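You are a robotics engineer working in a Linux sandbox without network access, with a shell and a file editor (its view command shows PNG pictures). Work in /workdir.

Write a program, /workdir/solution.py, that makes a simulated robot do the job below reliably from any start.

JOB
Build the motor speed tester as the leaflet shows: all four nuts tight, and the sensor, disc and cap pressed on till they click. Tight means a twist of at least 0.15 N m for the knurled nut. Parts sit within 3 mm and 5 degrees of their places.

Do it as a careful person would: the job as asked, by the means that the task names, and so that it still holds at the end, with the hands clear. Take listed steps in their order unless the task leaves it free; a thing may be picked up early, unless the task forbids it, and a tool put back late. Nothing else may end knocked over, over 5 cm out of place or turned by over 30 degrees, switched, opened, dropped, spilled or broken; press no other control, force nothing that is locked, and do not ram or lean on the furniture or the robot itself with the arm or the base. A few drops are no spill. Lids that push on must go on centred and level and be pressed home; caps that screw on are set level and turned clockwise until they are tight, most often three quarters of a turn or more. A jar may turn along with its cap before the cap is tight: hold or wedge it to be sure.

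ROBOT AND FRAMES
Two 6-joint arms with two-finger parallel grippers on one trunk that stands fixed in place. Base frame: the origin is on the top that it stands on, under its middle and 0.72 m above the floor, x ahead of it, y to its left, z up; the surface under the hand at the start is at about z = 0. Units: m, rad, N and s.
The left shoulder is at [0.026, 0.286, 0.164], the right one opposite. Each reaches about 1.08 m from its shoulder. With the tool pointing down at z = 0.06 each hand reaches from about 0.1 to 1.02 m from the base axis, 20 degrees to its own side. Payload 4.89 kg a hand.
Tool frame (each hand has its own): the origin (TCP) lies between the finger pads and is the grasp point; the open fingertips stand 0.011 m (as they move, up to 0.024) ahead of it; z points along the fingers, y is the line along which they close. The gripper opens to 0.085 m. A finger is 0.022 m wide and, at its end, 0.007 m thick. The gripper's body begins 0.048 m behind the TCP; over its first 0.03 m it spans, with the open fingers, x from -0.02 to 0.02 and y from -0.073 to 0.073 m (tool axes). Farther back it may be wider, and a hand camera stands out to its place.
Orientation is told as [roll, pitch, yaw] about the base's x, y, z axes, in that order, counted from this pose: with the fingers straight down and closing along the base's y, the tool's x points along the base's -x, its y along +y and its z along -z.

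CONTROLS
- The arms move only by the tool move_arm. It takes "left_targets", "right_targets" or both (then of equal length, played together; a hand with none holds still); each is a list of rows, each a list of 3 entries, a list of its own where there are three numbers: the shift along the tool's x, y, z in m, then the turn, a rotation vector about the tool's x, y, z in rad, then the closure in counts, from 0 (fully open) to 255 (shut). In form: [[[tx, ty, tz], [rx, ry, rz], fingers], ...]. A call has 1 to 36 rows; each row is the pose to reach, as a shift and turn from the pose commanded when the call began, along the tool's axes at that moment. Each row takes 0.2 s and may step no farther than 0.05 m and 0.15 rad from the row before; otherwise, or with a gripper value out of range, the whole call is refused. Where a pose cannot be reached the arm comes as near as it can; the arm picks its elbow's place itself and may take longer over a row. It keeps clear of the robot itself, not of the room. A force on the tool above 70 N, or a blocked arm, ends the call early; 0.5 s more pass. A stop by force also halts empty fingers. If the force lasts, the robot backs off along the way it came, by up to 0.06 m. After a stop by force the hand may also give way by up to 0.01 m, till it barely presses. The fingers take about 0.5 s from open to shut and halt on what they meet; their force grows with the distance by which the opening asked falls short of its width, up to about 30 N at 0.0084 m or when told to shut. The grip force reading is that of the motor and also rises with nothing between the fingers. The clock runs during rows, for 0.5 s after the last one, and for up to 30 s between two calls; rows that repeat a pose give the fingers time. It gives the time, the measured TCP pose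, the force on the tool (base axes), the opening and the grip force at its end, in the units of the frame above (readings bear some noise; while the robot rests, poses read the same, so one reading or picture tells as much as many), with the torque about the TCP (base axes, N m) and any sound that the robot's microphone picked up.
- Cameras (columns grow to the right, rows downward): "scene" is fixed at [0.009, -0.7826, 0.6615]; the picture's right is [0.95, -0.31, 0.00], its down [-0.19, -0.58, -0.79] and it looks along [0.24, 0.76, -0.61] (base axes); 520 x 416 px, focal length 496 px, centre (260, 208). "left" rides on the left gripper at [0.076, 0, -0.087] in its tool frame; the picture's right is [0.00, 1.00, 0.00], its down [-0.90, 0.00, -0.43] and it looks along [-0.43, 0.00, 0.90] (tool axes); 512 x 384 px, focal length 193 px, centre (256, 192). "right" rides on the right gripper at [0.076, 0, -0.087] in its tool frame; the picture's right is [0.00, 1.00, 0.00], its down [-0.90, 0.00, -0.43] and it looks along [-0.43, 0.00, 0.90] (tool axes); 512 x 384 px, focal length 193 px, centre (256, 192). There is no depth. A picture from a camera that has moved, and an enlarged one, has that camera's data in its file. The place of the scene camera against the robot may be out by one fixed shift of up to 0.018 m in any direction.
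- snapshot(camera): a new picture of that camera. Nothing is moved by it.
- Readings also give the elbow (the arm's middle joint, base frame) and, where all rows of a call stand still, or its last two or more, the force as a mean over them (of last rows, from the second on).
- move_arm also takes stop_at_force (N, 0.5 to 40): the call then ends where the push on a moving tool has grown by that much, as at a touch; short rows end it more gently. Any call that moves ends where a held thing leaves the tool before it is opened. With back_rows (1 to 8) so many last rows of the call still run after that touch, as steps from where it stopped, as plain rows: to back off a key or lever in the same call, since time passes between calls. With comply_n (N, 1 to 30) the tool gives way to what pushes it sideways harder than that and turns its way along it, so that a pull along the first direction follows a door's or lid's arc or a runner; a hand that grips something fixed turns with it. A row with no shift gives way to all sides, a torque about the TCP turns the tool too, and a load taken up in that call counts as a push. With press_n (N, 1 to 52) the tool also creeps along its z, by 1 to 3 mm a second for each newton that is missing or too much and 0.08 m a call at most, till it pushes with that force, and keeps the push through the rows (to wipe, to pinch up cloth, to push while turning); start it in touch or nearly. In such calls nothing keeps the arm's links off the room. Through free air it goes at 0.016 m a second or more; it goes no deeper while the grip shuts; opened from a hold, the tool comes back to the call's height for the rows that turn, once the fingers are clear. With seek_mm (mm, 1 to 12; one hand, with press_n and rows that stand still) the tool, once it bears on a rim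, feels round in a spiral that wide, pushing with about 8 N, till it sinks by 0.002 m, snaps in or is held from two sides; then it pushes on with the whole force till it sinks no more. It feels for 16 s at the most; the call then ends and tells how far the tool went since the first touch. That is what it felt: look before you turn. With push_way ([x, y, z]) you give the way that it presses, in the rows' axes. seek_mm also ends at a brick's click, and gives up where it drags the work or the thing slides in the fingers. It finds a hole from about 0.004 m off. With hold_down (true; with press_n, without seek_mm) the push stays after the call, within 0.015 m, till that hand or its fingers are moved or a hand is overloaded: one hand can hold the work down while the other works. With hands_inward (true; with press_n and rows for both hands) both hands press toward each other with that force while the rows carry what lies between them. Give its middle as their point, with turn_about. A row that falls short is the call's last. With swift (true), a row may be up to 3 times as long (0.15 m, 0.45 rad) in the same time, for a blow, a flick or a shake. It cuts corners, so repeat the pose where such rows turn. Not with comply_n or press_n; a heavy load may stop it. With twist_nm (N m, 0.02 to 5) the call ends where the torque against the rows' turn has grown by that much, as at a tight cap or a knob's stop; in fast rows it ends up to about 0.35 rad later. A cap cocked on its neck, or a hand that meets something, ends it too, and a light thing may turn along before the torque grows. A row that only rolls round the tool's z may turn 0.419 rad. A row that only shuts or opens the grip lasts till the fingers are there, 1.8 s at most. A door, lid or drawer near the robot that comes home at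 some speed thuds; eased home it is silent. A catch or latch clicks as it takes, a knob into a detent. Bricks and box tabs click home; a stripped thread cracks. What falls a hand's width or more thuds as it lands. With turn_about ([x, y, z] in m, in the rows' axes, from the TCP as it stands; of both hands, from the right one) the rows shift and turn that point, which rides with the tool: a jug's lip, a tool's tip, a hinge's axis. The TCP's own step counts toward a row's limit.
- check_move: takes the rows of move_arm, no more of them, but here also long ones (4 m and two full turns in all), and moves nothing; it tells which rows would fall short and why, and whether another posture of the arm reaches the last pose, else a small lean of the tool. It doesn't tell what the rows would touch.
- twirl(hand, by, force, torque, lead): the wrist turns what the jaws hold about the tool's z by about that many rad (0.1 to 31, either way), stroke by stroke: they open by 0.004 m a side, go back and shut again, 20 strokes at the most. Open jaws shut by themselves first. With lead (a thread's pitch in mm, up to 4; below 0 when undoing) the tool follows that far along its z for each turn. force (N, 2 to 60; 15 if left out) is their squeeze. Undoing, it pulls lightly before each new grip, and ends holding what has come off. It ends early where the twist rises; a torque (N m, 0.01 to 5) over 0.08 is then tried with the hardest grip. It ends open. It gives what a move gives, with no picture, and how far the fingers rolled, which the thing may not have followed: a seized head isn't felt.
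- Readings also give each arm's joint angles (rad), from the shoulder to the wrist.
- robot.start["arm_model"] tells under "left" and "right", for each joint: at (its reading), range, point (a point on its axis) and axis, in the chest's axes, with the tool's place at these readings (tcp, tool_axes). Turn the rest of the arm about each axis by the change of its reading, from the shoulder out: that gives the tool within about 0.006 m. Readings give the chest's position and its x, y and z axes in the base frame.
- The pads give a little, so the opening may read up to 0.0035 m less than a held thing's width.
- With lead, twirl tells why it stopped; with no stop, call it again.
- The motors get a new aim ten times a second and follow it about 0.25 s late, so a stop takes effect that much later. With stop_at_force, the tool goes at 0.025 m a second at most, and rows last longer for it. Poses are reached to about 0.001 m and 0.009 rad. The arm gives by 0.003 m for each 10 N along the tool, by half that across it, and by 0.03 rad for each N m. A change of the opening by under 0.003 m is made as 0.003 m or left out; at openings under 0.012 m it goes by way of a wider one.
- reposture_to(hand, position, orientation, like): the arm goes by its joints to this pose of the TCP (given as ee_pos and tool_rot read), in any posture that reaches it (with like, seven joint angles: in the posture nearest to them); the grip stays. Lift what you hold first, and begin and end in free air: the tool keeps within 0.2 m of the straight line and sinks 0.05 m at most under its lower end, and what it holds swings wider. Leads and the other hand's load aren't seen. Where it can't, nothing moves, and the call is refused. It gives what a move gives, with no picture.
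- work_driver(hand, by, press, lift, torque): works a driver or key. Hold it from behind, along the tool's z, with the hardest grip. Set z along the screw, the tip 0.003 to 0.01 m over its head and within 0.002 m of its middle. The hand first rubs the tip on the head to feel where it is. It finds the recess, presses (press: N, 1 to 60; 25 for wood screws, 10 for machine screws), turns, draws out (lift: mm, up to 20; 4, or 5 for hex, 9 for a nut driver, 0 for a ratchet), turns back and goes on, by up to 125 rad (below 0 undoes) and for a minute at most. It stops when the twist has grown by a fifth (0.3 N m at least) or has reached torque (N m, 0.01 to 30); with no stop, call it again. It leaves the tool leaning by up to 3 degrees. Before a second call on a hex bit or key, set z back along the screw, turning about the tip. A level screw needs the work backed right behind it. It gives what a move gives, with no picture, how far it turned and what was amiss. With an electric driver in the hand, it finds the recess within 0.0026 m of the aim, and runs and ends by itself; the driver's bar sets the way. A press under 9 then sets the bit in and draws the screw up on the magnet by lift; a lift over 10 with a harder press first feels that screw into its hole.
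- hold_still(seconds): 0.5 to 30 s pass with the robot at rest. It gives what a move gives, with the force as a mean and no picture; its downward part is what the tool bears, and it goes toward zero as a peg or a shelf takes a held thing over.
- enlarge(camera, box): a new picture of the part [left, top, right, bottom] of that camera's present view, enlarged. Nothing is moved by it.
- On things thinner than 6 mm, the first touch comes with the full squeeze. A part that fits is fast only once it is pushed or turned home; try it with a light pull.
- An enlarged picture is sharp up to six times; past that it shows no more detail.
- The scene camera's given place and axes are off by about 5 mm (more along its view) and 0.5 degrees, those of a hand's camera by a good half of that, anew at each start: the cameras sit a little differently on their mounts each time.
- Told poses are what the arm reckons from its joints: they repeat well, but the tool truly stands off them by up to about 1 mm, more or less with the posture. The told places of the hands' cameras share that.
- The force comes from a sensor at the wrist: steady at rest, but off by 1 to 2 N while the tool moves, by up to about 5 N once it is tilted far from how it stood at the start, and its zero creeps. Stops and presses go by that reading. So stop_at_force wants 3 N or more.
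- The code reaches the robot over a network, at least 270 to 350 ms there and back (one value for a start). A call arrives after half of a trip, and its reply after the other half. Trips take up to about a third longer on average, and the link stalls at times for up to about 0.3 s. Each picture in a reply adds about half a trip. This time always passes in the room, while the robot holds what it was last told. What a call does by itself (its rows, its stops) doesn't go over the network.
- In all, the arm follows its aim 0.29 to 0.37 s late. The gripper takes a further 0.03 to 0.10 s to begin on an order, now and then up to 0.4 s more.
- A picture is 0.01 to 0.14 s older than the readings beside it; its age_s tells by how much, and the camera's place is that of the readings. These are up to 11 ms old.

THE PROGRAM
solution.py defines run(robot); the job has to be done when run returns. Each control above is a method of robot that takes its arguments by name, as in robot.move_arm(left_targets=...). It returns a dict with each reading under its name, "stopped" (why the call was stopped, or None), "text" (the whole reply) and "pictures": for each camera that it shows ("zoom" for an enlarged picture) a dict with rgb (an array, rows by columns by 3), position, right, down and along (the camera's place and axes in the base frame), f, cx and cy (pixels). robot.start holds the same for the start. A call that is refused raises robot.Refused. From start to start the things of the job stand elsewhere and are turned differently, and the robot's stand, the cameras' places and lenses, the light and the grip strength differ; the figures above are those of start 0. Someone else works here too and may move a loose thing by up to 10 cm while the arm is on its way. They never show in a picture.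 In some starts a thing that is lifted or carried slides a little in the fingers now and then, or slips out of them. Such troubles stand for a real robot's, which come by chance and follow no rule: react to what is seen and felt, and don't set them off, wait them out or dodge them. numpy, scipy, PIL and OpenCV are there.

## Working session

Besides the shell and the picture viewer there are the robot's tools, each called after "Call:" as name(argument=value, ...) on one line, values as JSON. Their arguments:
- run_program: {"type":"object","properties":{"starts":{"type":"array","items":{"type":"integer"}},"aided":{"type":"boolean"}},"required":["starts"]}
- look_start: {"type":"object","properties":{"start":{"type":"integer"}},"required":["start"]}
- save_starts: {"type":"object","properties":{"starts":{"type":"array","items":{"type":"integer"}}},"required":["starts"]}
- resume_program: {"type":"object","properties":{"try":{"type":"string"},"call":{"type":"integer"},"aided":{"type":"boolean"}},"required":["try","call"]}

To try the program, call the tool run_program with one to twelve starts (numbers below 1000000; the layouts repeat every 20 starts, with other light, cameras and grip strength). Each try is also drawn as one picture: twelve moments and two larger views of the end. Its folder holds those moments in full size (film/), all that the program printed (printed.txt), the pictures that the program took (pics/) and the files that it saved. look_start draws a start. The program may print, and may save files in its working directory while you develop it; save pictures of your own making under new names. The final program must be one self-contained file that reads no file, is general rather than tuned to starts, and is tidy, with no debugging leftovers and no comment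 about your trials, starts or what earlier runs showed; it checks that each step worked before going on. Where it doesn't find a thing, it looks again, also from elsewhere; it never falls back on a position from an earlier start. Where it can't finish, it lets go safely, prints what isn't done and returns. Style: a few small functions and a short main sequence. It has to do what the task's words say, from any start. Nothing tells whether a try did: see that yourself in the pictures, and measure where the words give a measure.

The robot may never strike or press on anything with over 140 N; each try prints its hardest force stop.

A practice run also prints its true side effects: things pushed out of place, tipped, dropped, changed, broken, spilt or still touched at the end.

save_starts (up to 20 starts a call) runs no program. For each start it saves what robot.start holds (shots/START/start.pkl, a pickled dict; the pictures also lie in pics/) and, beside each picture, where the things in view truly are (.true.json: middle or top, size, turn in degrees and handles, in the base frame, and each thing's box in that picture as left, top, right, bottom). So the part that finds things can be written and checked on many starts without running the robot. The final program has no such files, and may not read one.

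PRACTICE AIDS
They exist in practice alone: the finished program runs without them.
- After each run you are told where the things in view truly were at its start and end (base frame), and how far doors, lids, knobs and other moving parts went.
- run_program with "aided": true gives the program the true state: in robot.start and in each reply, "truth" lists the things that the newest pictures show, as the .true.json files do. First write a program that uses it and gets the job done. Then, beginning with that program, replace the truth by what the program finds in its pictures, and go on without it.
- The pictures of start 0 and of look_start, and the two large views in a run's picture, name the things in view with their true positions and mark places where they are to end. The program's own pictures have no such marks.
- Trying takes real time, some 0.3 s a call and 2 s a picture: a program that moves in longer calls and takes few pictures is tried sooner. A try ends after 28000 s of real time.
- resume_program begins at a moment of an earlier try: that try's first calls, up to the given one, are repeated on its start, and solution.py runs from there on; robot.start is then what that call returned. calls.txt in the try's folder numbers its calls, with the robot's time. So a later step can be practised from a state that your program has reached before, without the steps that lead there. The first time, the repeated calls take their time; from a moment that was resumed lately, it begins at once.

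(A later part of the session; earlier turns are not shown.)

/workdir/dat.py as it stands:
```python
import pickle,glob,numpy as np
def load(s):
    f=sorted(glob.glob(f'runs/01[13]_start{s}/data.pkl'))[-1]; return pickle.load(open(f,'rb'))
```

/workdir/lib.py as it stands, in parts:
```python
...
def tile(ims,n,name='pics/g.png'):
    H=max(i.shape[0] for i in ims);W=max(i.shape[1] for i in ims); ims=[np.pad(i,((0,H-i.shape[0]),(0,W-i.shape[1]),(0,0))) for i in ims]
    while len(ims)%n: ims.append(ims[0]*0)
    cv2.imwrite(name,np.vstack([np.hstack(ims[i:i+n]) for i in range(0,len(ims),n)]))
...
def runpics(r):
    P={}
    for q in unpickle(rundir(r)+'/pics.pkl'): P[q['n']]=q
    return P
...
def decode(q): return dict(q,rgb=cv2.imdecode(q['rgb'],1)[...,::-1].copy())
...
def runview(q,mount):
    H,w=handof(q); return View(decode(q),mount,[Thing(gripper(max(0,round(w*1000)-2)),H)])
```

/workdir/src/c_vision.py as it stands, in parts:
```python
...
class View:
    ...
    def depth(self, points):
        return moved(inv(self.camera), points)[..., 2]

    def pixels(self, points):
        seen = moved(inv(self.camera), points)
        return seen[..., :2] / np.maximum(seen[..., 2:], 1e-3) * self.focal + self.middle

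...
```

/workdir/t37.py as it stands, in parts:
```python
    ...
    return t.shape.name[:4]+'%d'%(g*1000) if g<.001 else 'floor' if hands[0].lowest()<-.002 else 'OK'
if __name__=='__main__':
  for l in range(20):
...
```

```bash
cd /workdir && cat src/g_build.py dev.py lib.py
```

```text
# ---------------------------------------------------------------- building

@dataclass(eq=False)
class Step:
    """A part, the part that takes it, its seat there, and how deep it goes in.

    Proud is how far above its seat it comes to rest before it is screwed or pressed home.
    """
    shape: Shape
    host: Shape
    seat: np.ndarray
    ways_round: int
    depth: float
    proud: float = 0.0


POST_STEPS = [Step(POST, BASE, pose(x / 1000, y / 1000, 0.014), 4, 0.106, 0.001) for x, y in STUDS]
STEPS = (POST_STEPS + [Step(PLATE, BASE, pose(z=0.104), 2, 0.016)]
         + [Step(NUT, BASE, pose(x / 1000, y / 1000, 0.112), 24, 0.008, 0.0055) for x, y in STUDS]
         + [Step(MOTOR, PLATE, pose(z=-0.061), 1, 0.076),
            Step(SENSOR, PLATE, pose(-0.039, 0, 0.001), 2, 0.007, 0.002),
            Step(DISC, MOTOR, pose(z=0.086), 1, 0.032, 0.002),
            Step(CAP, DISC, pose(z=0.018), 24, 0.014, 0.002)])
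ATTEMPTS = 7


def seats(bench, step):
    """The poses in which the step's part may end."""
    host = next(thing for thing in bench.tester if thing.shape is step.host)
    return [host.pose @ step.seat @ pose(yaw=2 * PI * k / step.ways_round) for k in range(step.ways_round)]


def nearest_seat(bench, step, P):
    return min(seats(bench, step), key=lambda seat: abs(yaw_of(inv(seat) @ P)))


def height(bench, step):
    """How far the held part is above its seat."""
    return (bench.load(bench.arm.hand)[0].pose - seats(bench, step)[0])[2, 3]


def easiest_seat(bench, step, hand, width):
    """The seat that is easiest to serve with the hand so placed on the part, or None."""
    options = [(strain(bench, seat @ hand, width + 0.008), seat) for seat in seats(bench, step)]
    cost, seat = min(options, key=lambda option: option[0])
    return seat if cost < np.inf else None


def fetch(bench, step):
    """Take up the step's part in such a way that it can go on its seat."""
    for _ in range(2):
        part = bench.find(bench.guesses(step.shape))
        if not part:
            raise Failed(f"the {step.shape.name} is not to be seen")
        for grip in ranked_grips(bench, part, LEANS[:5] if step.shape is PLATE else [0]):
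            if easiest_seat(bench, step, grip.pose, grip.width) is not None:
                return pick(bench, part, grip)
        if not move_aside(bench, part):
            break
    raise Failed(f"the {step.shape.name} can't be reached")


def line_up(bench, step):
    """Bring the held part just over its seat, going by fresh pictures of both."""
    def over_seat(height):
        return raised(nearest_seat(bench, step, seat) @ inv(bench.held.pose), step.depth + height)

    seat = easiest_seat(bench, step, inv(bench.held.pose), bench.arm.read("opening"))
    if seat is None:
        raise Failed(f"the {step.shape.name} can't be brought to its seat")
    H = over_seat(0.03)
    if step.shape.radius > 0.04:
        H = max((H @ pose(y=aside) for aside in (0.085, -0.085)),
                key=lambda P: bench.allows(P) * bench.clearance(P))
    bench.go(H)
    bench.follow_tester()
    measure_held(bench)
    if apart(H, over_seat(0)) > 0.01:
        bench.arm.straight(over_seat(0.03))
    bench.arm.straight(over_seat(0.005))


def lower(bench, step):
    """Lower the part on to its seat, feeling for the hole wherever it catches."""
    arm = bench.arm
    for _ in range(4):
        arm.straight(raised(arm.aim, -height(bench, step) - 0.004), stop_at_force=8)
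        before = height(bench, step)
        bench.robot.note("LEFT", step.shape.name, (1000 * step_to(nearest_seat(bench, step, bench.load(arm.hand)[0].pose), bench.load(arm.hand)[0].pose)).round(1))
        if before < step.proud + 0.0025:
            return
        arm.press(15, seek_mm=4)
        bench.robot.note("SOUGHT", step.shape.name, (1000 * step_to(nearest_seat(bench, step, bench.load(arm.hand)[0].pose), bench.load(arm.hand)[0].pose)).round(1))
        if before - height(bench, step) < 0.001:
            measure_held(bench)
    raise Failed(f"the {step.shape.name} does not go in")


def tighten(bench, step):
    """Run the nut down its stud until it is both down and tight."""
    arm = bench.arm
    for _ in range(6):
        arm.hear(bench.robot.twirl(hand=arm.side, by=31, torque=0.25, lead=1.0))
        bench.robot.note("TWIRLED", height(bench, step) * 1000, arm.reply["stopped"])
        if "twist" in (arm.reply["stopped"] or "") and height(bench, step) < 0.0025:
            return
        z = arm.aim[2, 3] + max(0, 0.001 - height(bench, step))
        arm.straight(pose(*seats(bench, step)[0][:2, 3], z, yaw_of(arm.aim)))
    raise Failed("the nut does not come tight")


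def click_home(bench, step):
    """Press the held part on until it clicks."""
    arm = bench.arm
    for force in 35, 50:
        arm.press(force)
        bench.robot.note("PRESSED", step.shape.name, height(bench, step) * 1000, arm.sounds)
        if re.search("snap|click", " ".join(arm.sounds)):
            return
    raise Failed(f"the {step.shape.name} did not click")


def look_at_seat(bench, step):
    """The step's part as it is seen on its seat, or None."""
    shape = step.shape
    bench.tester.append(Thing(shape, seats(bench, step)[0]))
    try:
        part = bench.inspect(bench.tester[-1], (0.004, 0.004, 0.008 * (shape is not NUT), 0, 0, shape.play[5]))
        if not part or part.score < SURE and not (shape is NUT and bench.view.shows_colour(part)):
            return None
        if shape is not PLATE:
            bench.follow_tester()
        return part
    finally:
        bench.tester.pop()


def take_at_seat(bench, step):
    """Take hold of the part again if it is on its seat already, and turn it square."""
    part = look_at_seat(bench, step)
    for grip in ranked_grips(bench, part) if part else []:
        bench.held = grasp(bench, part, grip)
        seat = nearest_seat(bench, step, part.pose)
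        if abs(yaw_of(inv(seat) @ part.pose)) > 0.03 and step.ways_round < 24:
            bench.arm.straight(raised(seat, height(bench, step)) @ inv(bench.held.pose))
        return True
    return False


def confirm(bench, step, foot):
    """See that the part, let go of at this pose, sits in its place; then count it to the tester."""
    part = look_at_seat(bench, step)
    if not part:
        raise Failed(f"the {step.shape.name} is not on its seat")
    seat = nearest_seat(bench, step, foot)
    miss = step_to(seat, part.pose)
    askew = wrap(miss[5], step.shape.period) if step.shape.period else 0
    bench.robot.note("CONFIRM", step.shape.name, (miss[:3] * 1000).round(1), np.degrees(askew).round(1))
    if np.hypot(*miss[:2]) > 0.0027 or miss[2] > 0.003 or abs(askew) > 0.055:
        raise Failed(f"the {step.shape.name} does not sit true")
    bench.tester.append(Thing(step.shape, seat @ pose(*miss[:2], 0, askew)))
    bench.arm.sounds.clear()


def turned_posts(bench):
    """The steps whose posts no longer stand square, before the plate covers them."""
    bench.go(bench.viewpoint(bench.deck()))
    bench.follow_tester()
    for step in POST_STEPS:
        seat = seats(bench, step)[0]
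        post = min(bench.tester, key=lambda thing: apart(thing.pose, seat))
        seen = bench.spot(post, (0.003, 0.003, 0, 0, 0, 0.7))
        if not seen or abs(wrap(yaw_of(inv(seat) @ seen.pose), PI / 2)) > 0.07:
            bench.tester.remove(post)
            return [step]
    return []


def fit(bench, step, again):
    """Take the step's part, set it on its seat, make it fast, and see that it sits there."""
    if bench.held or not (again and take_at_seat(bench, step)):
        if not bench.held:
            fetch(bench, step)
        line_up(bench, step)
        bench.arm.sounds.clear()
    lower(bench, step)
    foot = bench.load(bench.arm.hand)[0].pose
    if step.shape is NUT:
        tighten(bench, step)
    if step.shape in (SENSOR, DISC, CAP):
        click_home(bench, step)
    let_go(bench)
    confirm(bench, step, foot)


def back_off(bench):
    """Draw the hand back, letting go of whatever does not come along."""
    arm = bench.arm
    with suppress(Failed):
        if bench.held and arm.read("opening") > 0.003:
            if arm.straight(raised(arm.aim, 0.04), stop_at_force=12):
                return
    let_go(bench)


def get_ready(bench, mishaps):
    """Know how things stand. After a mishap, draw back and look round anew."""
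    if mishaps:
        back_off(bench)
    if mishaps or not bench.survey:
        bench.idle.stand_aside()
        bench.take_stock()
    if bench.held and mishaps % 2 == 0:
        put_down(bench)
    if not bench.held:
        make_room(bench)


def withdraw(bench):
    """Put down what the hand still holds, and lift the hand clear."""
    with suppress(Failed, bench.robot.Refused):
        back_off(bench)
        if bench.held:
            put_down(bench)
        bench.arm.straight(raised(bench.arm.aim, max(0, 0.28 - bench.arm.aim[2, 3])))


def run(robot):
    bench, todo, begun, mishaps = Bench(robot), list(STEPS), [], 0
    while todo and mishaps < ATTEMPTS and len(begun) < 3 * len(STEPS):
        try:
            get_ready(bench, mishaps)
            if not begun and not bench.held:
                gather(bench)
            if todo[0].shape is PLATE and not bench.held:
                todo[:0] = turned_posts(bench)
            begun.append(todo[0])
            fit(bench, todo[0], again=begun.count(todo[0]) > 1)
            todo, mishaps = todo[1:], 0
        except (Failed, robot.Refused) as trouble:
            print(f"While at the {todo[0].shape.name}: {trouble}.")
            mishaps += 1
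    withdraw(bench)
    print("Not fitted: " + ", ".join(step.shape.name for step in todo) if todo else "The tester is built.")


# ---------------------------------------------------------------- development only
import resource as _res, pickle as _pk, time as _time, traceback as _tb, sys as _sys
_R=[None]
def _fmt(x):
    if isinstance(x,Thing):
        P=x.pose; return f"<{x.shape.name} {(P[:3,3]*1000).round(1).tolist()} yaw{np.degrees(yaw_of(P)):.1f} tilt{np.degrees(tilt_of(P)):.1f} s{x.score:.2f}>"
    if isinstance(x,np.ndarray): return str(x.round(4).tolist())
    return str(x)
class _Logged:
    def __init__(s, robot):
        s._r=robot; s.start=robot.start; s.Refused=robot.Refused; s._n=0; s._f=open('log.txt','w'); s.truth=robot.start.get('truth'); s.last=None
    def note(s,*a):
        print('##',*map(_fmt,a),file=s._f,flush=True)
    def __getattr__(s,name):
        fn=getattr(s._r,name)
        def call(**kw):
            s._n+=1
            short={k:(f'{len(v)} rows last {np.round(v[-1][0],4).tolist()} {np.round(v[-1][1],3).tolist()} {v[-1][2]}' if k.endswith('targets') else v) for k,v in kw.items()}
            st=[f.name for f in _tb.extract_stack()[:-1] if f.name not in('w','run','call','follow','<module>','<listcomp>') and 'solution' in f.filename]
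            print(f'[{s._n}] {name} {short} <{"/".join(st[-3:])}> cpu={_time.process_time():.0f} rss={_res.getrusage(0).ru_maxrss//1024}',file=s._f)
            try: r=fn(**kw)
            except Exception as e:
                print('   EXC',e,file=s._f,flush=True); raise
            side=next((k[:-8] for k in kw if k.endswith('_targets')),kw.get('hand'))
            skip=('joint angles','elbow','chest')+(('left_' if side=='right' else 'right_',) if side else ())
            if name not in('snapshot','enlarge'): print('    '+' | '.join(l for l in r['text'].split('\n') if l and not any(k in l for k in skip)).replace(f'{side}_',''),file=s._f,flush=True)
            for k,p in r.get('pictures',{}).items():
                q={a:b for a,b in p.items()}; q['rgb']=cv2.imencode('.jpg',p['rgb'][...,::-1],[1,97])[1]; q['n']=s._n; q['kind']=k; q['truth']=r.get('truth'); q['hand']=s.last
                with open('pics.pkl','ab') as f: _pk.dump(q,f)
            if 'left_ee_pos' in r: s.last={k:v for k,v in r.items() if k.startswith(('left_','right_'))}
            if r.get('truth'): s.truth=r['truth']
            return r
        return call
_vinit=View.__init__
def _vi(s,picture,mount,cover=()):
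    _vinit(s,picture,mount,cover); s.n=_R[0]._n if _R[0] else 0
View.__init__=_vi
_measure=measure
def measure(thing,views,spread=None,others=()):
    r=_measure(thing,views,spread,others)
    if thing.shape is not LEAFLET:
        d=step_to(thing.pose@thing.pivot,r.pose@thing.pivot)
        _R[0].note('M',_sys._getframe(2 if _sys._getframe(1).f_code.co_name=='spot' else 1).f_code.co_name,[v.n for v in views],r,'d',(d[:3]*1000).round(1),np.degrees(d[3:]).round(1))
        with open('fits.pkl','ab') as f: _pk.dump(dict(who=_sys._getframe(1).f_code.co_name,n=[v.n for v in views],name=thing.shape.name,before=thing.pose,pose=r.pose,pivot=thing.pivot,score=r.score,mount=views[0].mount.copy(),spread=spread,others=[(o.shape.name,o.pose) for o in others]),f)
    return r
_cal=calibrate
def calibrate(thing,views):
    _cal(thing,views); _R[0].note('CAL',thing,(views[0].mount*1000).round(1))
_km=key_merits
def key_merits(thing,views):
    r=_km(thing,views); _R[0].note('KEY',thing.shape.name,np.sort(r[1])[::-1][:3].round(2)); return r
def _finit(s,*a):
    Exception.__init__(s,*a); _R[0].note('FAILED',*a)
Failed.__init__=_finit
class _P(_pk.Pickler):
    def persistent_id(s,o):
        if isinstance(o,Shape) and o.name!='hand': return ('shape',o.name)
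        if isinstance(o,_Logged): return ('robot',)
        if isinstance(o,(Bench,Arm,Thing,View)) and False: return None
        if isinstance(o,type) and o.__module__==__name__: return ('cls',o.__name__)
        if isinstance(o,Survey):
            e,seen=o.edges(0.0); return ('survey',o.grid[0,0],o.grid.shape,np.packbits(seen&(np.linalg.norm(cv2.blur(e,(2,2)),axis=2)<.4)))
class _U(_pk.Unpickler):
    def persistent_load(s,p):
        if p[0]=='shape': return next(v for v in globals().values() if isinstance(v,Shape) and v.name==p[1])
        if p[0]=='cls': return globals()[p[1]]
        if p[0]=='survey':
            o=Survey([],0); n,m,_=p[2]; o.grid=p[1]+CELL*np.dstack(np.meshgrid(np.arange(m),np.arange(n))); o.layers[0.0]=np.zeros((n,m,2),np.float32),np.unpackbits(p[3])[:n*m].reshape(n,m)>0; return o
        return _R[0] if p[0]=='robot' else None
def _state(bench):
    import copy
    b=copy.copy(bench); b.view=None; b.arm=copy.copy(b.arm); b.idle=copy.copy(b.idle); b.arm.reply=b.idle.reply=None
    b.lens=copy.copy(b.lens); b.lens.colour=b.lens.tone=b.lens.field=None; b.lens.clear=np.uint8(b.lens.clear)
    import io,zlib
    h=io.BytesIO(); _P(h).dump(b); open(f'state_{_R[0]._n}.z','wb').write(zlib.compress(h.getvalue()))
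_fit=fit
def fit(bench,step,again):
    _R[0].note('STEP',len(bench.tester),step.shape.name,'after call',_R[0]._n,'t',bench.arm.reply['time']); _state(bench)
    if _STOP and len(bench.tester)>=_STOP: raise _Stop
    return _fit(bench,step,again)
class _Stop(Exception): pass
_STOP=None
_ts=Bench.take_stock
def _ts2(s):
    _ts(s); _R[0].note('STOCK',*[f'{t.shape.name[:5]}({t.pose[0,3]*1000:.0f},{t.pose[1,3]*1000:.0f}){t.score:.2f}' for t in s.loose if t.shape is not POST])
Bench.take_stock=_ts2
_RESUME=None
_Bench=Bench
_binit=Bench.__init__
def _bi(s,robot):
    if _RESUME is None: return _binit(s,robot)
    import io,zlib,base64
    b=_U(io.BytesIO(zlib.decompress(base64.b64decode(_RESUME[1])))).load(); robot._n=_RESUME[0]
    b.arm.reply=b.idle.reply=robot.start; robot.last={k:v for k,v in robot.start.items() if k.startswith(('left_','right_'))}
    s.__dict__.update(b.__dict__); s.__dict__.setdefault('rounds',1); s.__dict__.setdefault('tried',[]); STEPS[:]=STEPS[len(s.tester)-1:]
    s.survey.candidates=lambda *a:[]
Bench.__init__=_bi
_run=run
def run(robot):
    _R[0]=_Logged(robot)
    with suppress(_Stop): _run(_R[0])
import glob
for _f in sorted(glob.glob('/workdir/src/[a-y]_*.py')): exec(compile(open(_f).read(),_f,'exec'))
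from dat import load
import pickle,time,sys
np.set_printoptions(precision=4,suppress=True,linewidth=170)
def hand_of(pic):
    C=np.eye(4); C[:3]=np.transpose([pic[k] for k in("right","down","along","position")])
    M=np.eye(4); a=np.arctan2(.43,.9); M[:3]=np.array([[0,1,0],[np.cos(a),0,np.sin(a)],[np.sin(a),0,-np.cos(a)],[-.076,0,.087]]).T
    return C@inv(M)
def mkview(pic,mount=None,w=85): return View(pic,np.zeros(6) if mount is None else mount,[Thing(gripper(w),hand_of(pic))])
NAMES={'steel base':BASE,'top plate':PLATE,'square post':POST,'test motor':MOTOR,'speed sensor':SENSOR,'striped disc':DISC,'shaft cap':CAP,'knurled nut':NUT}
def show(view,things,scale=1):
    im=np.uint8(view.colour[...,::-1]).copy(); im[view.clear<.5]=im[view.clear<.5]//2+np.uint8([60,0,0])
    im=cv2.resize(im,None,fx=scale,fy=scale)
    for t in things:
        vis=view.visible(t)
        for (u,v),s in zip(view.pixels(moved(t.pose,t.shape.edges)),vis):
            if s: cv2.circle(im,(int(u*scale*8-4),int(v*scale*8-4)),8,(0,0,255),-1,cv2.LINE_AA,3)
    return im
def tile(ims,n,name='pics/g.png'):
    H=max(i.shape[0] for i in ims);W=max(i.shape[1] for i in ims); ims=[np.pad(i,((0,H-i.shape[0]),(0,W-i.shape[1]),(0,0))) for i in ims]
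    while len(ims)%n: ims.append(ims[0]*0)
    cv2.imwrite(name,np.vstack([np.hstack(ims[i:i+n]) for i in range(0,len(ims),n)]))
class FakeRobot:
    def __init__(s,n): s.start=pickle.load(open(f'/workdir/shots/{n%20}/start.pkl','rb'))
def armview(pic,mount,arm,w=85):
    H=hand_of(pic); v=View(pic,mount); v.mask([Thing(gripper(w),H)]+(arm.body(H) if arm.posture(H) else [])); return v
SH={s.name:s for s in list(globals().values()) if isinstance(s,Shape)}
def unpickle(f):
    out=[]
    try:
        with open(f,'rb') as h:
            while True: out.append(pickle.load(h))
    except (EOFError,FileNotFoundError): return out
def rundir(r): return sorted(glob.glob(f'/workdir/runs/*{r}') or glob.glob(f'/workdir/runs/*_start{r}'))[-1]
def runpics(r):
    P={}
    for q in unpickle(rundir(r)+'/pics.pkl'): P[q['n']]=q
    return P
def runfits(r): return unpickle(rundir(r)+'/fits.pkl')
def decode(q): return dict(q,rgb=cv2.imdecode(q['rgb'],1)[...,::-1].copy())
def handof(q):
    h=q['hand']; side=min(('left','right'),key=lambda s:np.linalg.norm(np.subtract(h[s+'_ee_pos'],q['position'])))
    return pose(*h[side+'_ee_pos'],*h[side+'_tool_rot'][::-1]),h[side+'_opening']
def runview(q,mount):
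    H,w=handof(q); return View(decode(q),mount,[Thing(gripper(max(0,round(w*1000)-2)),H)])
```

```bash
cd /workdir && grep -n '^##' runs/023_start46/log.txt | cut -c1-260 | head -40; cat lg.py; ls runs/023_start46 runs/023_start46/film
```

```text
26:## M inspect [16] <base [295.4, 517.3, -1.9] yaw96.1 tilt0.0 s0.93> d [0.4, 0.5, -1.9] [0.0, 0.0, 0.9]
42:## M calibrate [18] <base [295.4, 517.8, -1.8] yaw96.1 tilt0.4 s0.95> d [0.5, -0.0, -1.8] [-0.0, -0.4, -0.0]
43:## M calibrate [20] <base [296.3, 517.2, -2.1] yaw96.2 tilt0.2 s0.93> d [-0.2, -0.9, -2.1] [-0.2, 0.1, 0.1]
44:## M calibrate [22] <base [295.1, 517.2, -2.1] yaw96.1 tilt0.2 s0.97> d [-0.1, 0.3, -2.1] [-0.0, -0.2, -0.0]
45:## M calibrate [24] <base [295.9, 517.9, -2.0] yaw96.2 tilt0.3 s0.99> d [0.5, -0.5, -2.0] [-0.2, -0.3, 0.0]
46:## M calibrate [26] <base [295.9, 516.3, -2.2] yaw96.2 tilt0.2 s0.95> d [-1.1, -0.3, -2.2] [0.2, 0.1, 0.0]
47:## CAL <base [295.9, 517.0, 0.0] yaw96.3 tilt0.0 s0.00> [0.1, 2.0, -1.6, 3.7, -1.1, -3.0]
48:## STOCK peg b(398,731)0.67 top p(142,727)0.86 nut(370,837)0.92 nut(322,707)0.91 nut(420,643)0.88 nut(312,847)0.86 motor(380,325)0.67 senso(168,311)0.68 disc(270,311)0.59 cap(200,413)0.82
49:## DRAG <base [295.9, 517.0, 0.0] yaw96.3 tilt0.0 s0.00> 7 <base [316.8, 522.2, 0.0] yaw111.8 tilt0.0 s0.00> <base [-89.0, 25.0, 69.7] yaw180.0 tilt37.2 s0.00>
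57:## M grasp [30] <base [295.8, 516.9, 0.0] yaw96.2 tilt0.0 s0.98> d [-0.1, 0.2, 0.0] [0.0, 0.0, -0.0]
91:## M inspect [50] <base [317.0, 520.6, 0.0] yaw110.8 tilt0.0 s0.97> d [-0.5, -1.3, 0.0] [0.0, 0.0, -0.6]
92:## STOCK peg b(400,731)0.68 top p(142,727)0.87 nut(322,707)0.91 nut(370,837)0.91 nut(422,641)0.88 nut(312,847)0.86 motor(380,325)0.74 senso(168,311)0.68 disc(270,311)0.62 cap(198,415)0.84
96:## M inspect [52] <sensor [168.6, 310.5, 0.0] yaw68.5 tilt0.0 s1.00> d [-0.3, -0.8, 0.0] [0.0, 0.0, -0.8]
102:## M grasp [55] <sensor [167.8, 310.4, 0.0] yaw68.3 tilt0.0 s0.96> d [-0.3, 0.7, 0.0] [0.0, 0.0, -0.1]
115:## FAILED the arm did not get there
139:## M inspect [76] <base [317.2, 520.8, 0.0] yaw110.8 tilt0.0 s0.97> d [0.0, -0.2, 0.0] [0.0, 0.0, 0.0]
140:## STOCK peg b(400,731)0.66 top p(142,727)0.86 nut(370,837)0.93 nut(322,709)0.90 nut(312,847)0.87 nut(422,641)0.80 motor(380,325)0.71 disc(270,311)0.61 cap(200,417)0.85
141:## GATHERED <peg board [400.0, 731.0, 0.0] yaw81.8 tilt0.0 s0.66> <top plate [142.0, 727.0, 0.0] yaw102.5 tilt0.0 s0.86> <nut [370.0, 837.0, 0.0] yaw0.0 tilt0.0 s0.93> <nut [322.0, 709.0, 0.0] yaw0.0 tilt0.0 s0.90> <nut [312.0, 847.0, 0.0] yaw0.0 tilt0.0 s
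145:## M inspect [78] <post [418.0, 705.7, 8.0] yaw82.7 tilt0.0 s1.00> d [-0.5, 0.6, 0.0] [0.0, 0.0, 0.9]
151:## M grasp [81] <post [417.5, 705.5, 8.0] yaw82.6 tilt0.0 s1.00> d [-0.2, 0.4, 0.0] [0.0, 0.0, -0.1]
156:## FAILED something is in the fingers' way
157:## ERR something is in the fingers' way
163:## M inspect [86] <post [418.0, 705.7, 8.0] yaw82.7 tilt0.0 s1.00> d [0.0, -0.0, 0.0] [0.0, 0.0, 0.0]
169:## M grasp [89] <post [417.7, 705.6, 8.0] yaw82.9 tilt0.0 s0.98> d [-0.1, 0.2, 0.0] [0.0, 0.0, 0.2]
184:## DROPPED post [0.3109, 0.7723, 0.2369] None
188:## LANDED {'name': 'square post', 'centre': [0.39, 0.724, 0.053], 'size': [0.015, 0.015, 0.09], 'yaw': -91.0, 'tilt': 0, 'foot_top_z': [0.008, 0.098]} from [0.3109, 0.7723]
192:## CLOSE 100 post
196:## M inspect [102] <nut [369.5, 837.3, 0.0] yaw0.0 tilt0.0 s0.77> d [-0.5, 0.3, 0.0] [0.0, 0.0, 0.0]
202:## M grasp [105] <nut [369.5, 837.1, 0.0] yaw0.0 tilt0.0 s1.00> d [-0.1, -0.2, 0.0] [0.0, 0.0, 0.0]
209:## FAILED the fingers did not close on the nut
210:## ERR the fingers did not close on the nut
218:## M inspect [112] <nut [376.4, 834.1, 0.0] yaw0.0 tilt0.0 s0.06> d [6.9, -3.2, 0.0] [0.0, 0.0, 0.0]
222:## M inspect [114] <nut [371.7, 832.7, 0.0] yaw0.0 tilt0.0 s0.06> d [2.2, -4.7, 0.0] [0.0, 0.0, 0.0]
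226:## M inspect [116] <nut [321.4, 708.1, 0.0] yaw0.0 tilt0.0 s1.00> d [-0.6, -0.9, 0.0] [0.0, 0.0, 0.0]
232:## M grasp [119] <nut [321.4, 708.2, 0.0] yaw0.0 tilt0.0 s1.00> d [0.0, 0.1, 0.0] [0.0, 0.0, 0.0]
247:## DROPPED nut [0.2297, 0.7574, 0.1728] None
251:## LANDED {'name': 'knurled nut', 'centre': [0.291, 0.725, 0.007], 'size': [0.022, 0.022, 0.014], 'yaw': 138.0, 'tilt': 0, 'foot_top_z': [0.0, 0.014]} from [0.2297, 0.7574]
255:## CLOSE 130 nut
259:## M inspect [132] <nut [311.5, 846.4, 0.0] yaw0.0 tilt0.0 s0.81> d [-0.5, -0.6, 0.0] [0.0, 0.0, 0.0]
265:## M grasp [135] <nut [311.1, 846.3, 0.0] yaw0.0 tilt0.0 s1.00> d [-0.4, -0.1, 0.0] [0.0, 0.0, 0.0]
# lg.py run from to : compact log
import sys,re,glob
d=sorted(glob.glob(f'/workdir/runs/*{sys.argv[1]}') or glob.glob(f'/workdir/runs/*_start{sys.argv[1]}'))[-1]
a,b=int(sys.argv[2]),int(sys.argv[3]); n=0
for l in open(d+'/log.txt'):
    m=re.match(r'\[(\d+)\]',l)
    if m: n=int(m[1])
    if a<=n<=b:
        l=re.sub(r"\| (right|left) joints allow[^|]*",'',l.rstrip()); l=re.sub(r" cpu=\d+( rss=\d+)?|'(right|left)_targets': |move_arm |ee_pos: |tool_|wrist_|; the commanded pose now lies on the row's line, as far along as the tool got| \((right|left) hand\)|'",'',l)
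        l=l.replace('the force on the tool changed by as much as was asked','TOUCH').replace(', ',',').replace(' | ','|').replace('[0.','[.').replace(',0.',',.').replace('-0.','-.')  if not l.startswith('##') else l
        print(l[:420])
runs/023_start46:
calls.txt
film
film.png
fits.pkl
log.txt
pics
pics.pkl
printed.txt
solution.py

runs/023_start46/film:
00_0s.png
01_24s.png
02_52s.png
03_83s.png
04_103s.png
05_134s.png
06_170s.png
07_207s.png
08_244s.png
09_291s.png
10_366s.png
11_419s.png
```

```bash
cd /workdir && python3 lg.py 023_start46 51 64 | cut -c1-330; echo ....; python3 lg.py 023_start46 81 84 | cut -c1-330;  python3 lg.py 023_start46 106 110 | cut -c1-330
```

```text
[51] {9 rows last [.2364,-.0845,.0894] [-.053,.195,.522] 213} <inspect/go/travel>
    time: 133.6|[.2466,.3326,.1598]|rot: [-.002,.201,.265]|force: [-.4,.8,1.0]|torque: [-.09,-.07,.04]|opening: 0.0139|grip_force: 0.0 
[52] enlarge {camera: left,box: [213,81,299,162]} <inspect/spot/look>
## M inspect [52] <sensor [168.6, 310.5, 0.0] yaw68.5 tilt0.0 s1.00> d [-0.3, -0.8, 0.0] [0.0, 0.0, -0.8]
[53] {22 rows last [.1206,-.0661,.056] [-.915,.249,2.022] 129} <grasp/go/travel>
    time: 139.9|[.1393,.2352,.1285]|rot: [.004,.653,-1.942]|force: [.6,.7,-2.4]|torque: [.08,-.01,.02]|opening: 0.042|grip_force: 0.2 
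[54] {3 rows last [.0,-.0002,.0748] [.0,-.0,.0] 129} <pick/grasp/straight>
    time: 141.5|[.1555,.277,.0686]|rot: [.005,.651,-1.943]|force: [.2,.2,-2.4]|torque: [.14,-.08,.02]|opening: 0.042|grip_force: 0.0 
[55] enlarge {camera: left,box: [213,166,298,230]} <grasp/spot/look>
## M grasp [55] <sensor [167.8, 310.4, 0.0] yaw68.3 tilt0.0 s0.96> d [-0.3, 0.7, 0.0] [0.0, 0.0, -0.1]
[56] {2 rows last [-.0002,-.0008,.0097] [-.001,-.0,.002] 129} <pick/grasp/straight>
    time: 143.4|[.1569,.2835,.0612]|rot: [.005,.651,-1.943]|force: [.7,.2,-2.6]|torque: [.17,-.02,.06]|opening: 0.042|grip_force: 0.1 
[57] {2 rows last [-.0001,.0,.0349] [.0,-.0,.0] 129,stop_at_force: 6} <pick/grasp/straight>
    time: 146.0|[.165,.3027,.0331]|rot: [.005,.651,-1.943]|force: [.6,.2,-2.2]|torque: [.13,.0,.05]|opening: 0.042|grip_force: 0.0 
[58] {2 rows last [.0,.0,-.0] [-.0,.0,.0] 255} <pick/grasp/set_fingers>
    time: 147.5|[.165,.3027,.033]|rot: [.005,.651,-1.943]|force: [.5,-.1,-1.9]|mean force: [.46,.06,-2.18]|torque: [.15,-.02,.05]|opening: 0.0281|grip_force: 36.7 
[59] {2 rows last [.0151,.0,-.0199] [-.0,-.0,.0] 255,stop_at_force: 15} <move_aside/pick/straight>
    time: 149.7|[.1644,.3029,.0585]|rot: [.005,.651,-1.943]|force: [.6,.8,-3.0]|torque: [.13,-.05,.01]|opening: 0.0281|grip_force: 37.1 
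[60] {3 rows last [-.0,.0001,-.05] [.0,-.0,.0] 255} <move_aside/pick/straight>
    time: 151.2|[.1531,.274,.0982]|rot: [-.004,.649,-1.951]|force: [.7,.4,-2.9]|torque: [.14,-.01,.04]|opening: 0.0281|grip_force: 37.1 
[61] {31 rows last [.354,-.0399,.1679] [-1.259,.388,2.41] 255} <put_down/go/travel>
    time: 156.3|[.2926,.4686,.1784]|rot: [.166,-.244,-.244]|force: [.3,-1.2,-.9]|torque: [.17,.0,.07]|opening: 0.0281|grip_force: 36.9|left hand out of reach,approached as far as the arm can: row 17 (row 17: the arm would meet the robots body; short by 0.019 m and 0.14 rad) 
## FAILED the arm did not get there
[62] {3 rows last [-.0097,.0064,-.0383] [.0,.0,.0] 255,stop_at_force: 12} <get_ready/back_off/straight>
    time: 159.1|[.2922,.4681,.2186]|rot: [.166,-.244,-.246]|force: [.4,-1.0,-1.1]|torque: [.13,.04,.05]|opening: 0.0281|grip_force: 37.2 
[63] {7 rows last [-.0392,-.1536,-.081] [.155,.442,-.211] 255} <look_round/go/travel>
    time: 161.6|[.2765,.3021,.2808]|rot: [.007,.176,-.002]|force: [.0,1.1,.5]|torque: [-.16,.01,.02]|opening: 0.0281|grip_force: 36.2 
[64] snapshot {camera: left} <take_stock/look_round/look>
....
[81] enlarge {camera: left,box: [213,172,299,236]} <grasp/spot/look>
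## M grasp [81] <post [417.5, 705.5, 8.0] yaw82.6 tilt0.0 s1.00> d [-0.2, 0.4, 0.0] [0.0, 0.0, -0.1]
[82] {2 rows last [.0002,.0005,.0099] [-.0,-.0,.001] 186} <pick/grasp/straight>
    time: 202.9|[.4183,.7052,.1358]|rot: [.0,-.002,1.445]|force: [.1,-.1,.7]|torque: [.02,.02,-.01]|opening: 0.0281|grip_force: 19.7 
[83] {2 rows last [-.0,.0002,.0351] [-.0,.0,.0] 186,stop_at_force: 6} <pick/grasp/straight>
    time: 204.4|[.4178,.7057,.1306]|rot: [.0,-.002,1.445]|force: [.1,.4,1.4]|torque: [-.03,.01,.01]|opening: 0.0281|grip_force: 20.0|stopped in row 1: TOUCH
## FAILED something is in the fingers way
## ERR something is in the fingers way
[84] {2 rows last [-.0001,.0,-.04] [-.0,-.0,.0] 186,stop_at_force: 12} <fit/back_off/straight>
    time: 207.2|[.4177,.7051,.1707]|rot: [.0,.0,1.445]|force: [-.3,-.1,.4]|torque: [.02,-.03,.0]|opening: 0.0281|grip_force: 19.9 
[106] {2 rows last [.0003,.0001,.01] [.0,.0,-.0] 147} <pick/grasp/straight>
    time: 244.2|[.3692,.8375,.0632]|rot: [.004,-.003,1.306]|force: [-.5,.1,.9]|torque: [-.02,-.07,.03]|opening: 0.0352|grip_force: 0.1 
[107] {2 rows last [.0001,-.0001,.035] [.0,.0,-.0] 147,stop_at_force: 6} <pick/grasp/straight>
    time: 246.7|[.3691,.8375,.028]|rot: [.004,-.003,1.306]|force: [-.5,.4,-.1]|torque: [-.06,-.06,.03]|opening: 0.0352|grip_force: 0.0 
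[108] {2 rows last [-.0,.0,-.0] [.0,.0,.0] 255} <pick/grasp/set_fingers>
    time: 248.3|[.3691,.8375,.028]|rot: [.004,-.003,1.306]|force: [-.5,.3,.0]|mean force: [-.42,.5,-.01]|torque: [-.04,-.06,.03]|opening: 0.0|grip_force: 27.4 
## FAILED the fingers did not close on the nut
## ERR the fingers did not close on the nut
[109] {2 rows last [-.0,.0,-.0] [-.0,.0,-.0] 231} <back_off/let_go/set_fingers>
    time: 249.8|[.3691,.8375,.028]|rot: [.004,-.003,1.306]|force: [-.4,.6,.0]|mean force: [-.4,.5,.0]|torque: [-.08,-.05,.03]|opening: 0.0079|grip_force: 0.1 
[110] {3 rows last [-.0,.0,-.06] [-.0,-.0,-.0] 231,stop_at_force: 20} <back_off/let_go/straight>
    time: 253.4|[.3696,.8376,.088]|rot: [.004,-.003,1.306]|force: [-.1,.0,-.1]|torque: [.0,-.01,-.02]|opening: 0.0079|grip_force: 0.1 
```

View /workdir/runs/023_start46/film.png

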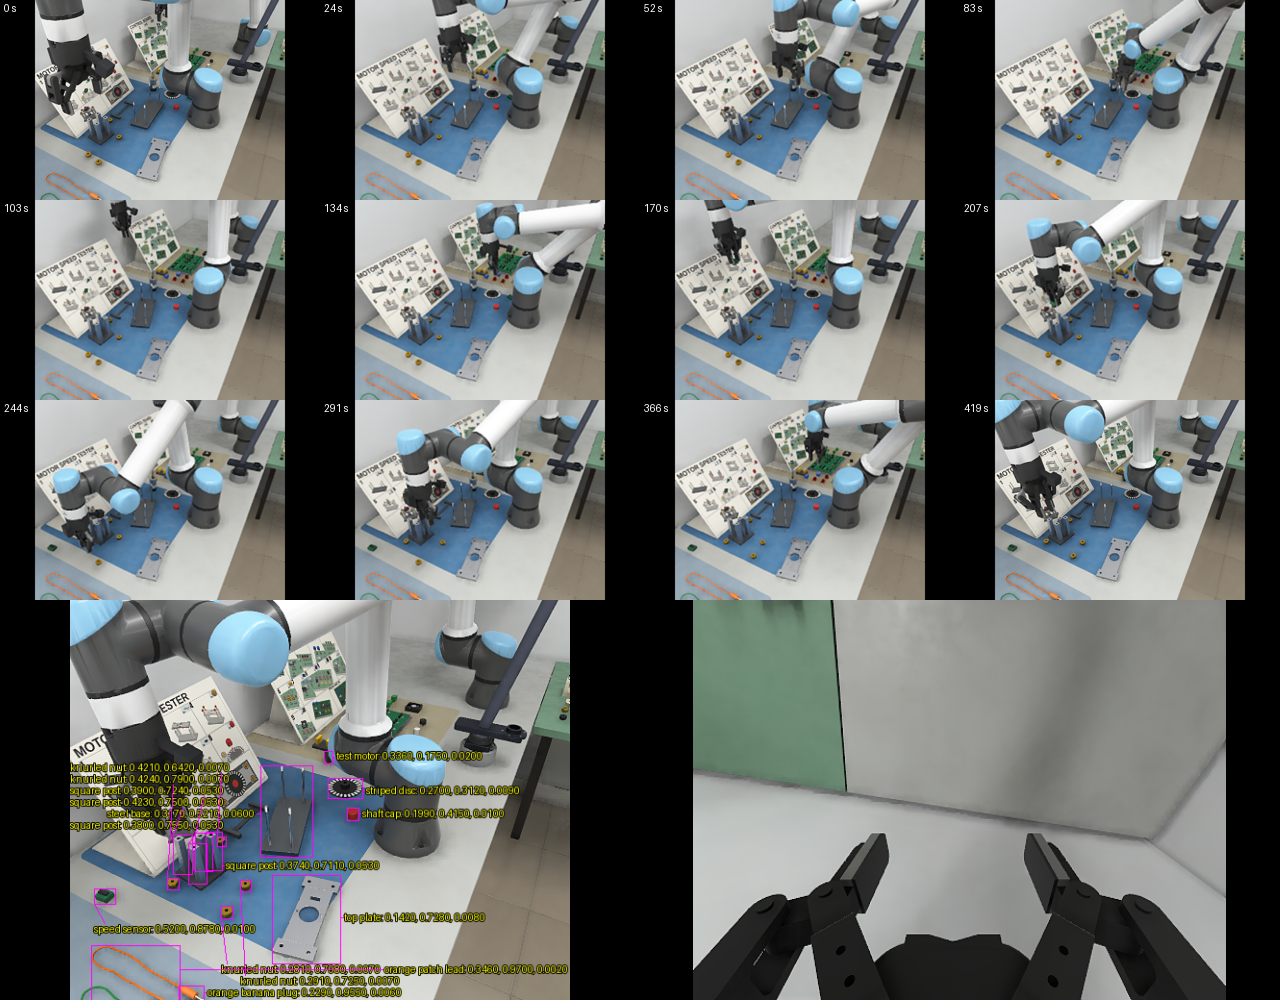

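```bash
cd /workdir && cat > t40.py <<'E'
from lib import *
import re,ast
def closes():
    out=[]
    for d in sorted(glob.glob('runs/023_*')):
        P=runpics(d[5:]); mount=None; t=None
        for l in open(d+'/log.txt'):
            if l.startswith('## CAL'): mount=np.array(ast.literal_eval(l[l.rindex('['):]))/1000
            if l.startswith('## LANDED'): t=ast.literal_eval(l[10:l.index('} from')+1])
            if l.startswith('## CLOSE'):
                n=int(l.split()[2]); out.append((d[-2:],n,t,P[n],mount,P))
    return out
if __name__=='__main__':
    C=closes(); want=sys.argv[1:]
    ims=[]; seen=set()
    for r,n,t,q,mount,P in C:
        key=(r,tuple(t['centre']))
        if key in seen or not any(w in t['name'] for w in want) or t['tilt']==0: continue
        seen.add(key)
        v=runview(q,mount); u=v.pixels(np.array(t['centre'])); s=v.focal/v.depth(np.array(t['centre']))*(.075 if max(t['size'])>.05 else .026)
        im=cv2.getRectSubPix(decode(q)['rgb'][...,::-1].copy(),(int(2*s),int(2*s)),tuple(map(float,u))); im=cv2.resize(im,(250,250),interpolation=cv2.INTER_CUBIC)
        cv2.putText(im,f"{r}/{n} t{t['tilt']} y{t['yaw']:.0f} z{t['centre'][2]}",(2,12),0,.42,(255,255,255),1); ims.append(im)
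    tile(ims,5); print(len(ims))
E
python3 t40.py nut cap sensor
```

```text
12
```

View /workdir/pics/g.png

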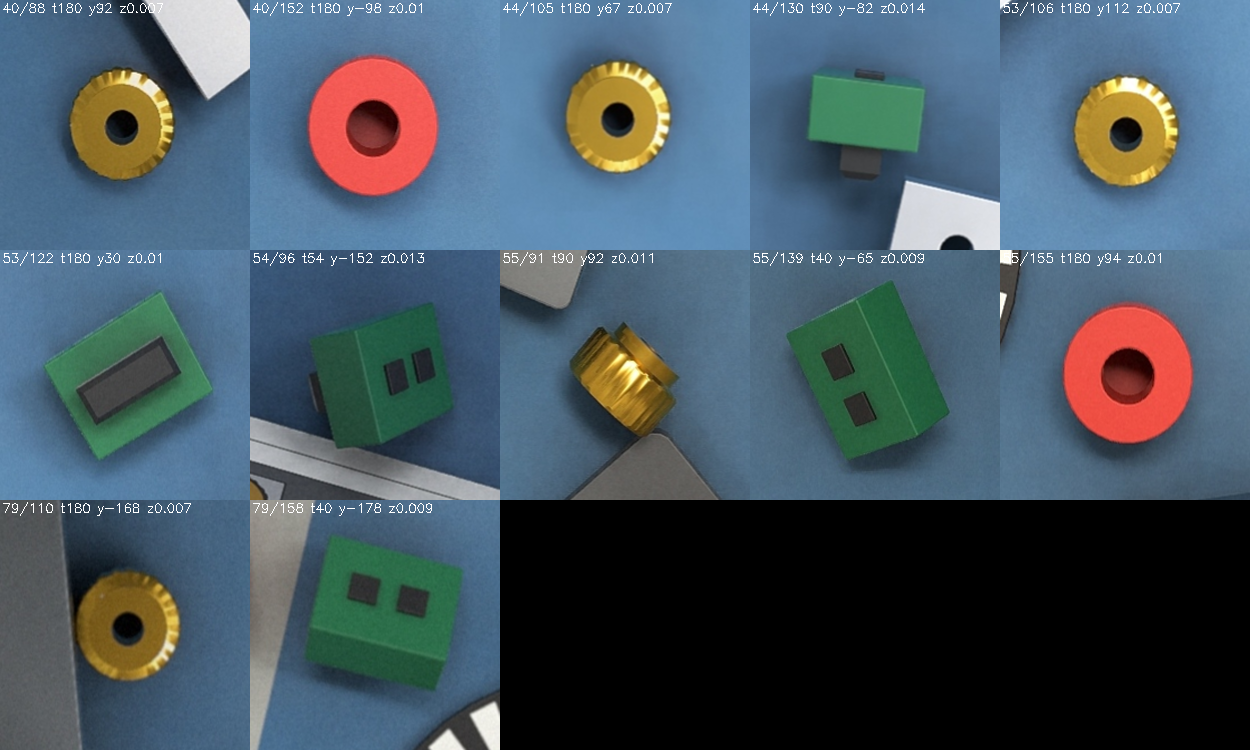

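```bash
cd /workdir && sed -i "s/or t\['tilt'\]==0: continue/or (t['tilt']==0)!=('up' in want): continue/" t40.py && python3 t40.py up knurled && cp pics/g.png pics/g1.png && python3 t40.py post motor disc
```

```text
9
20
```

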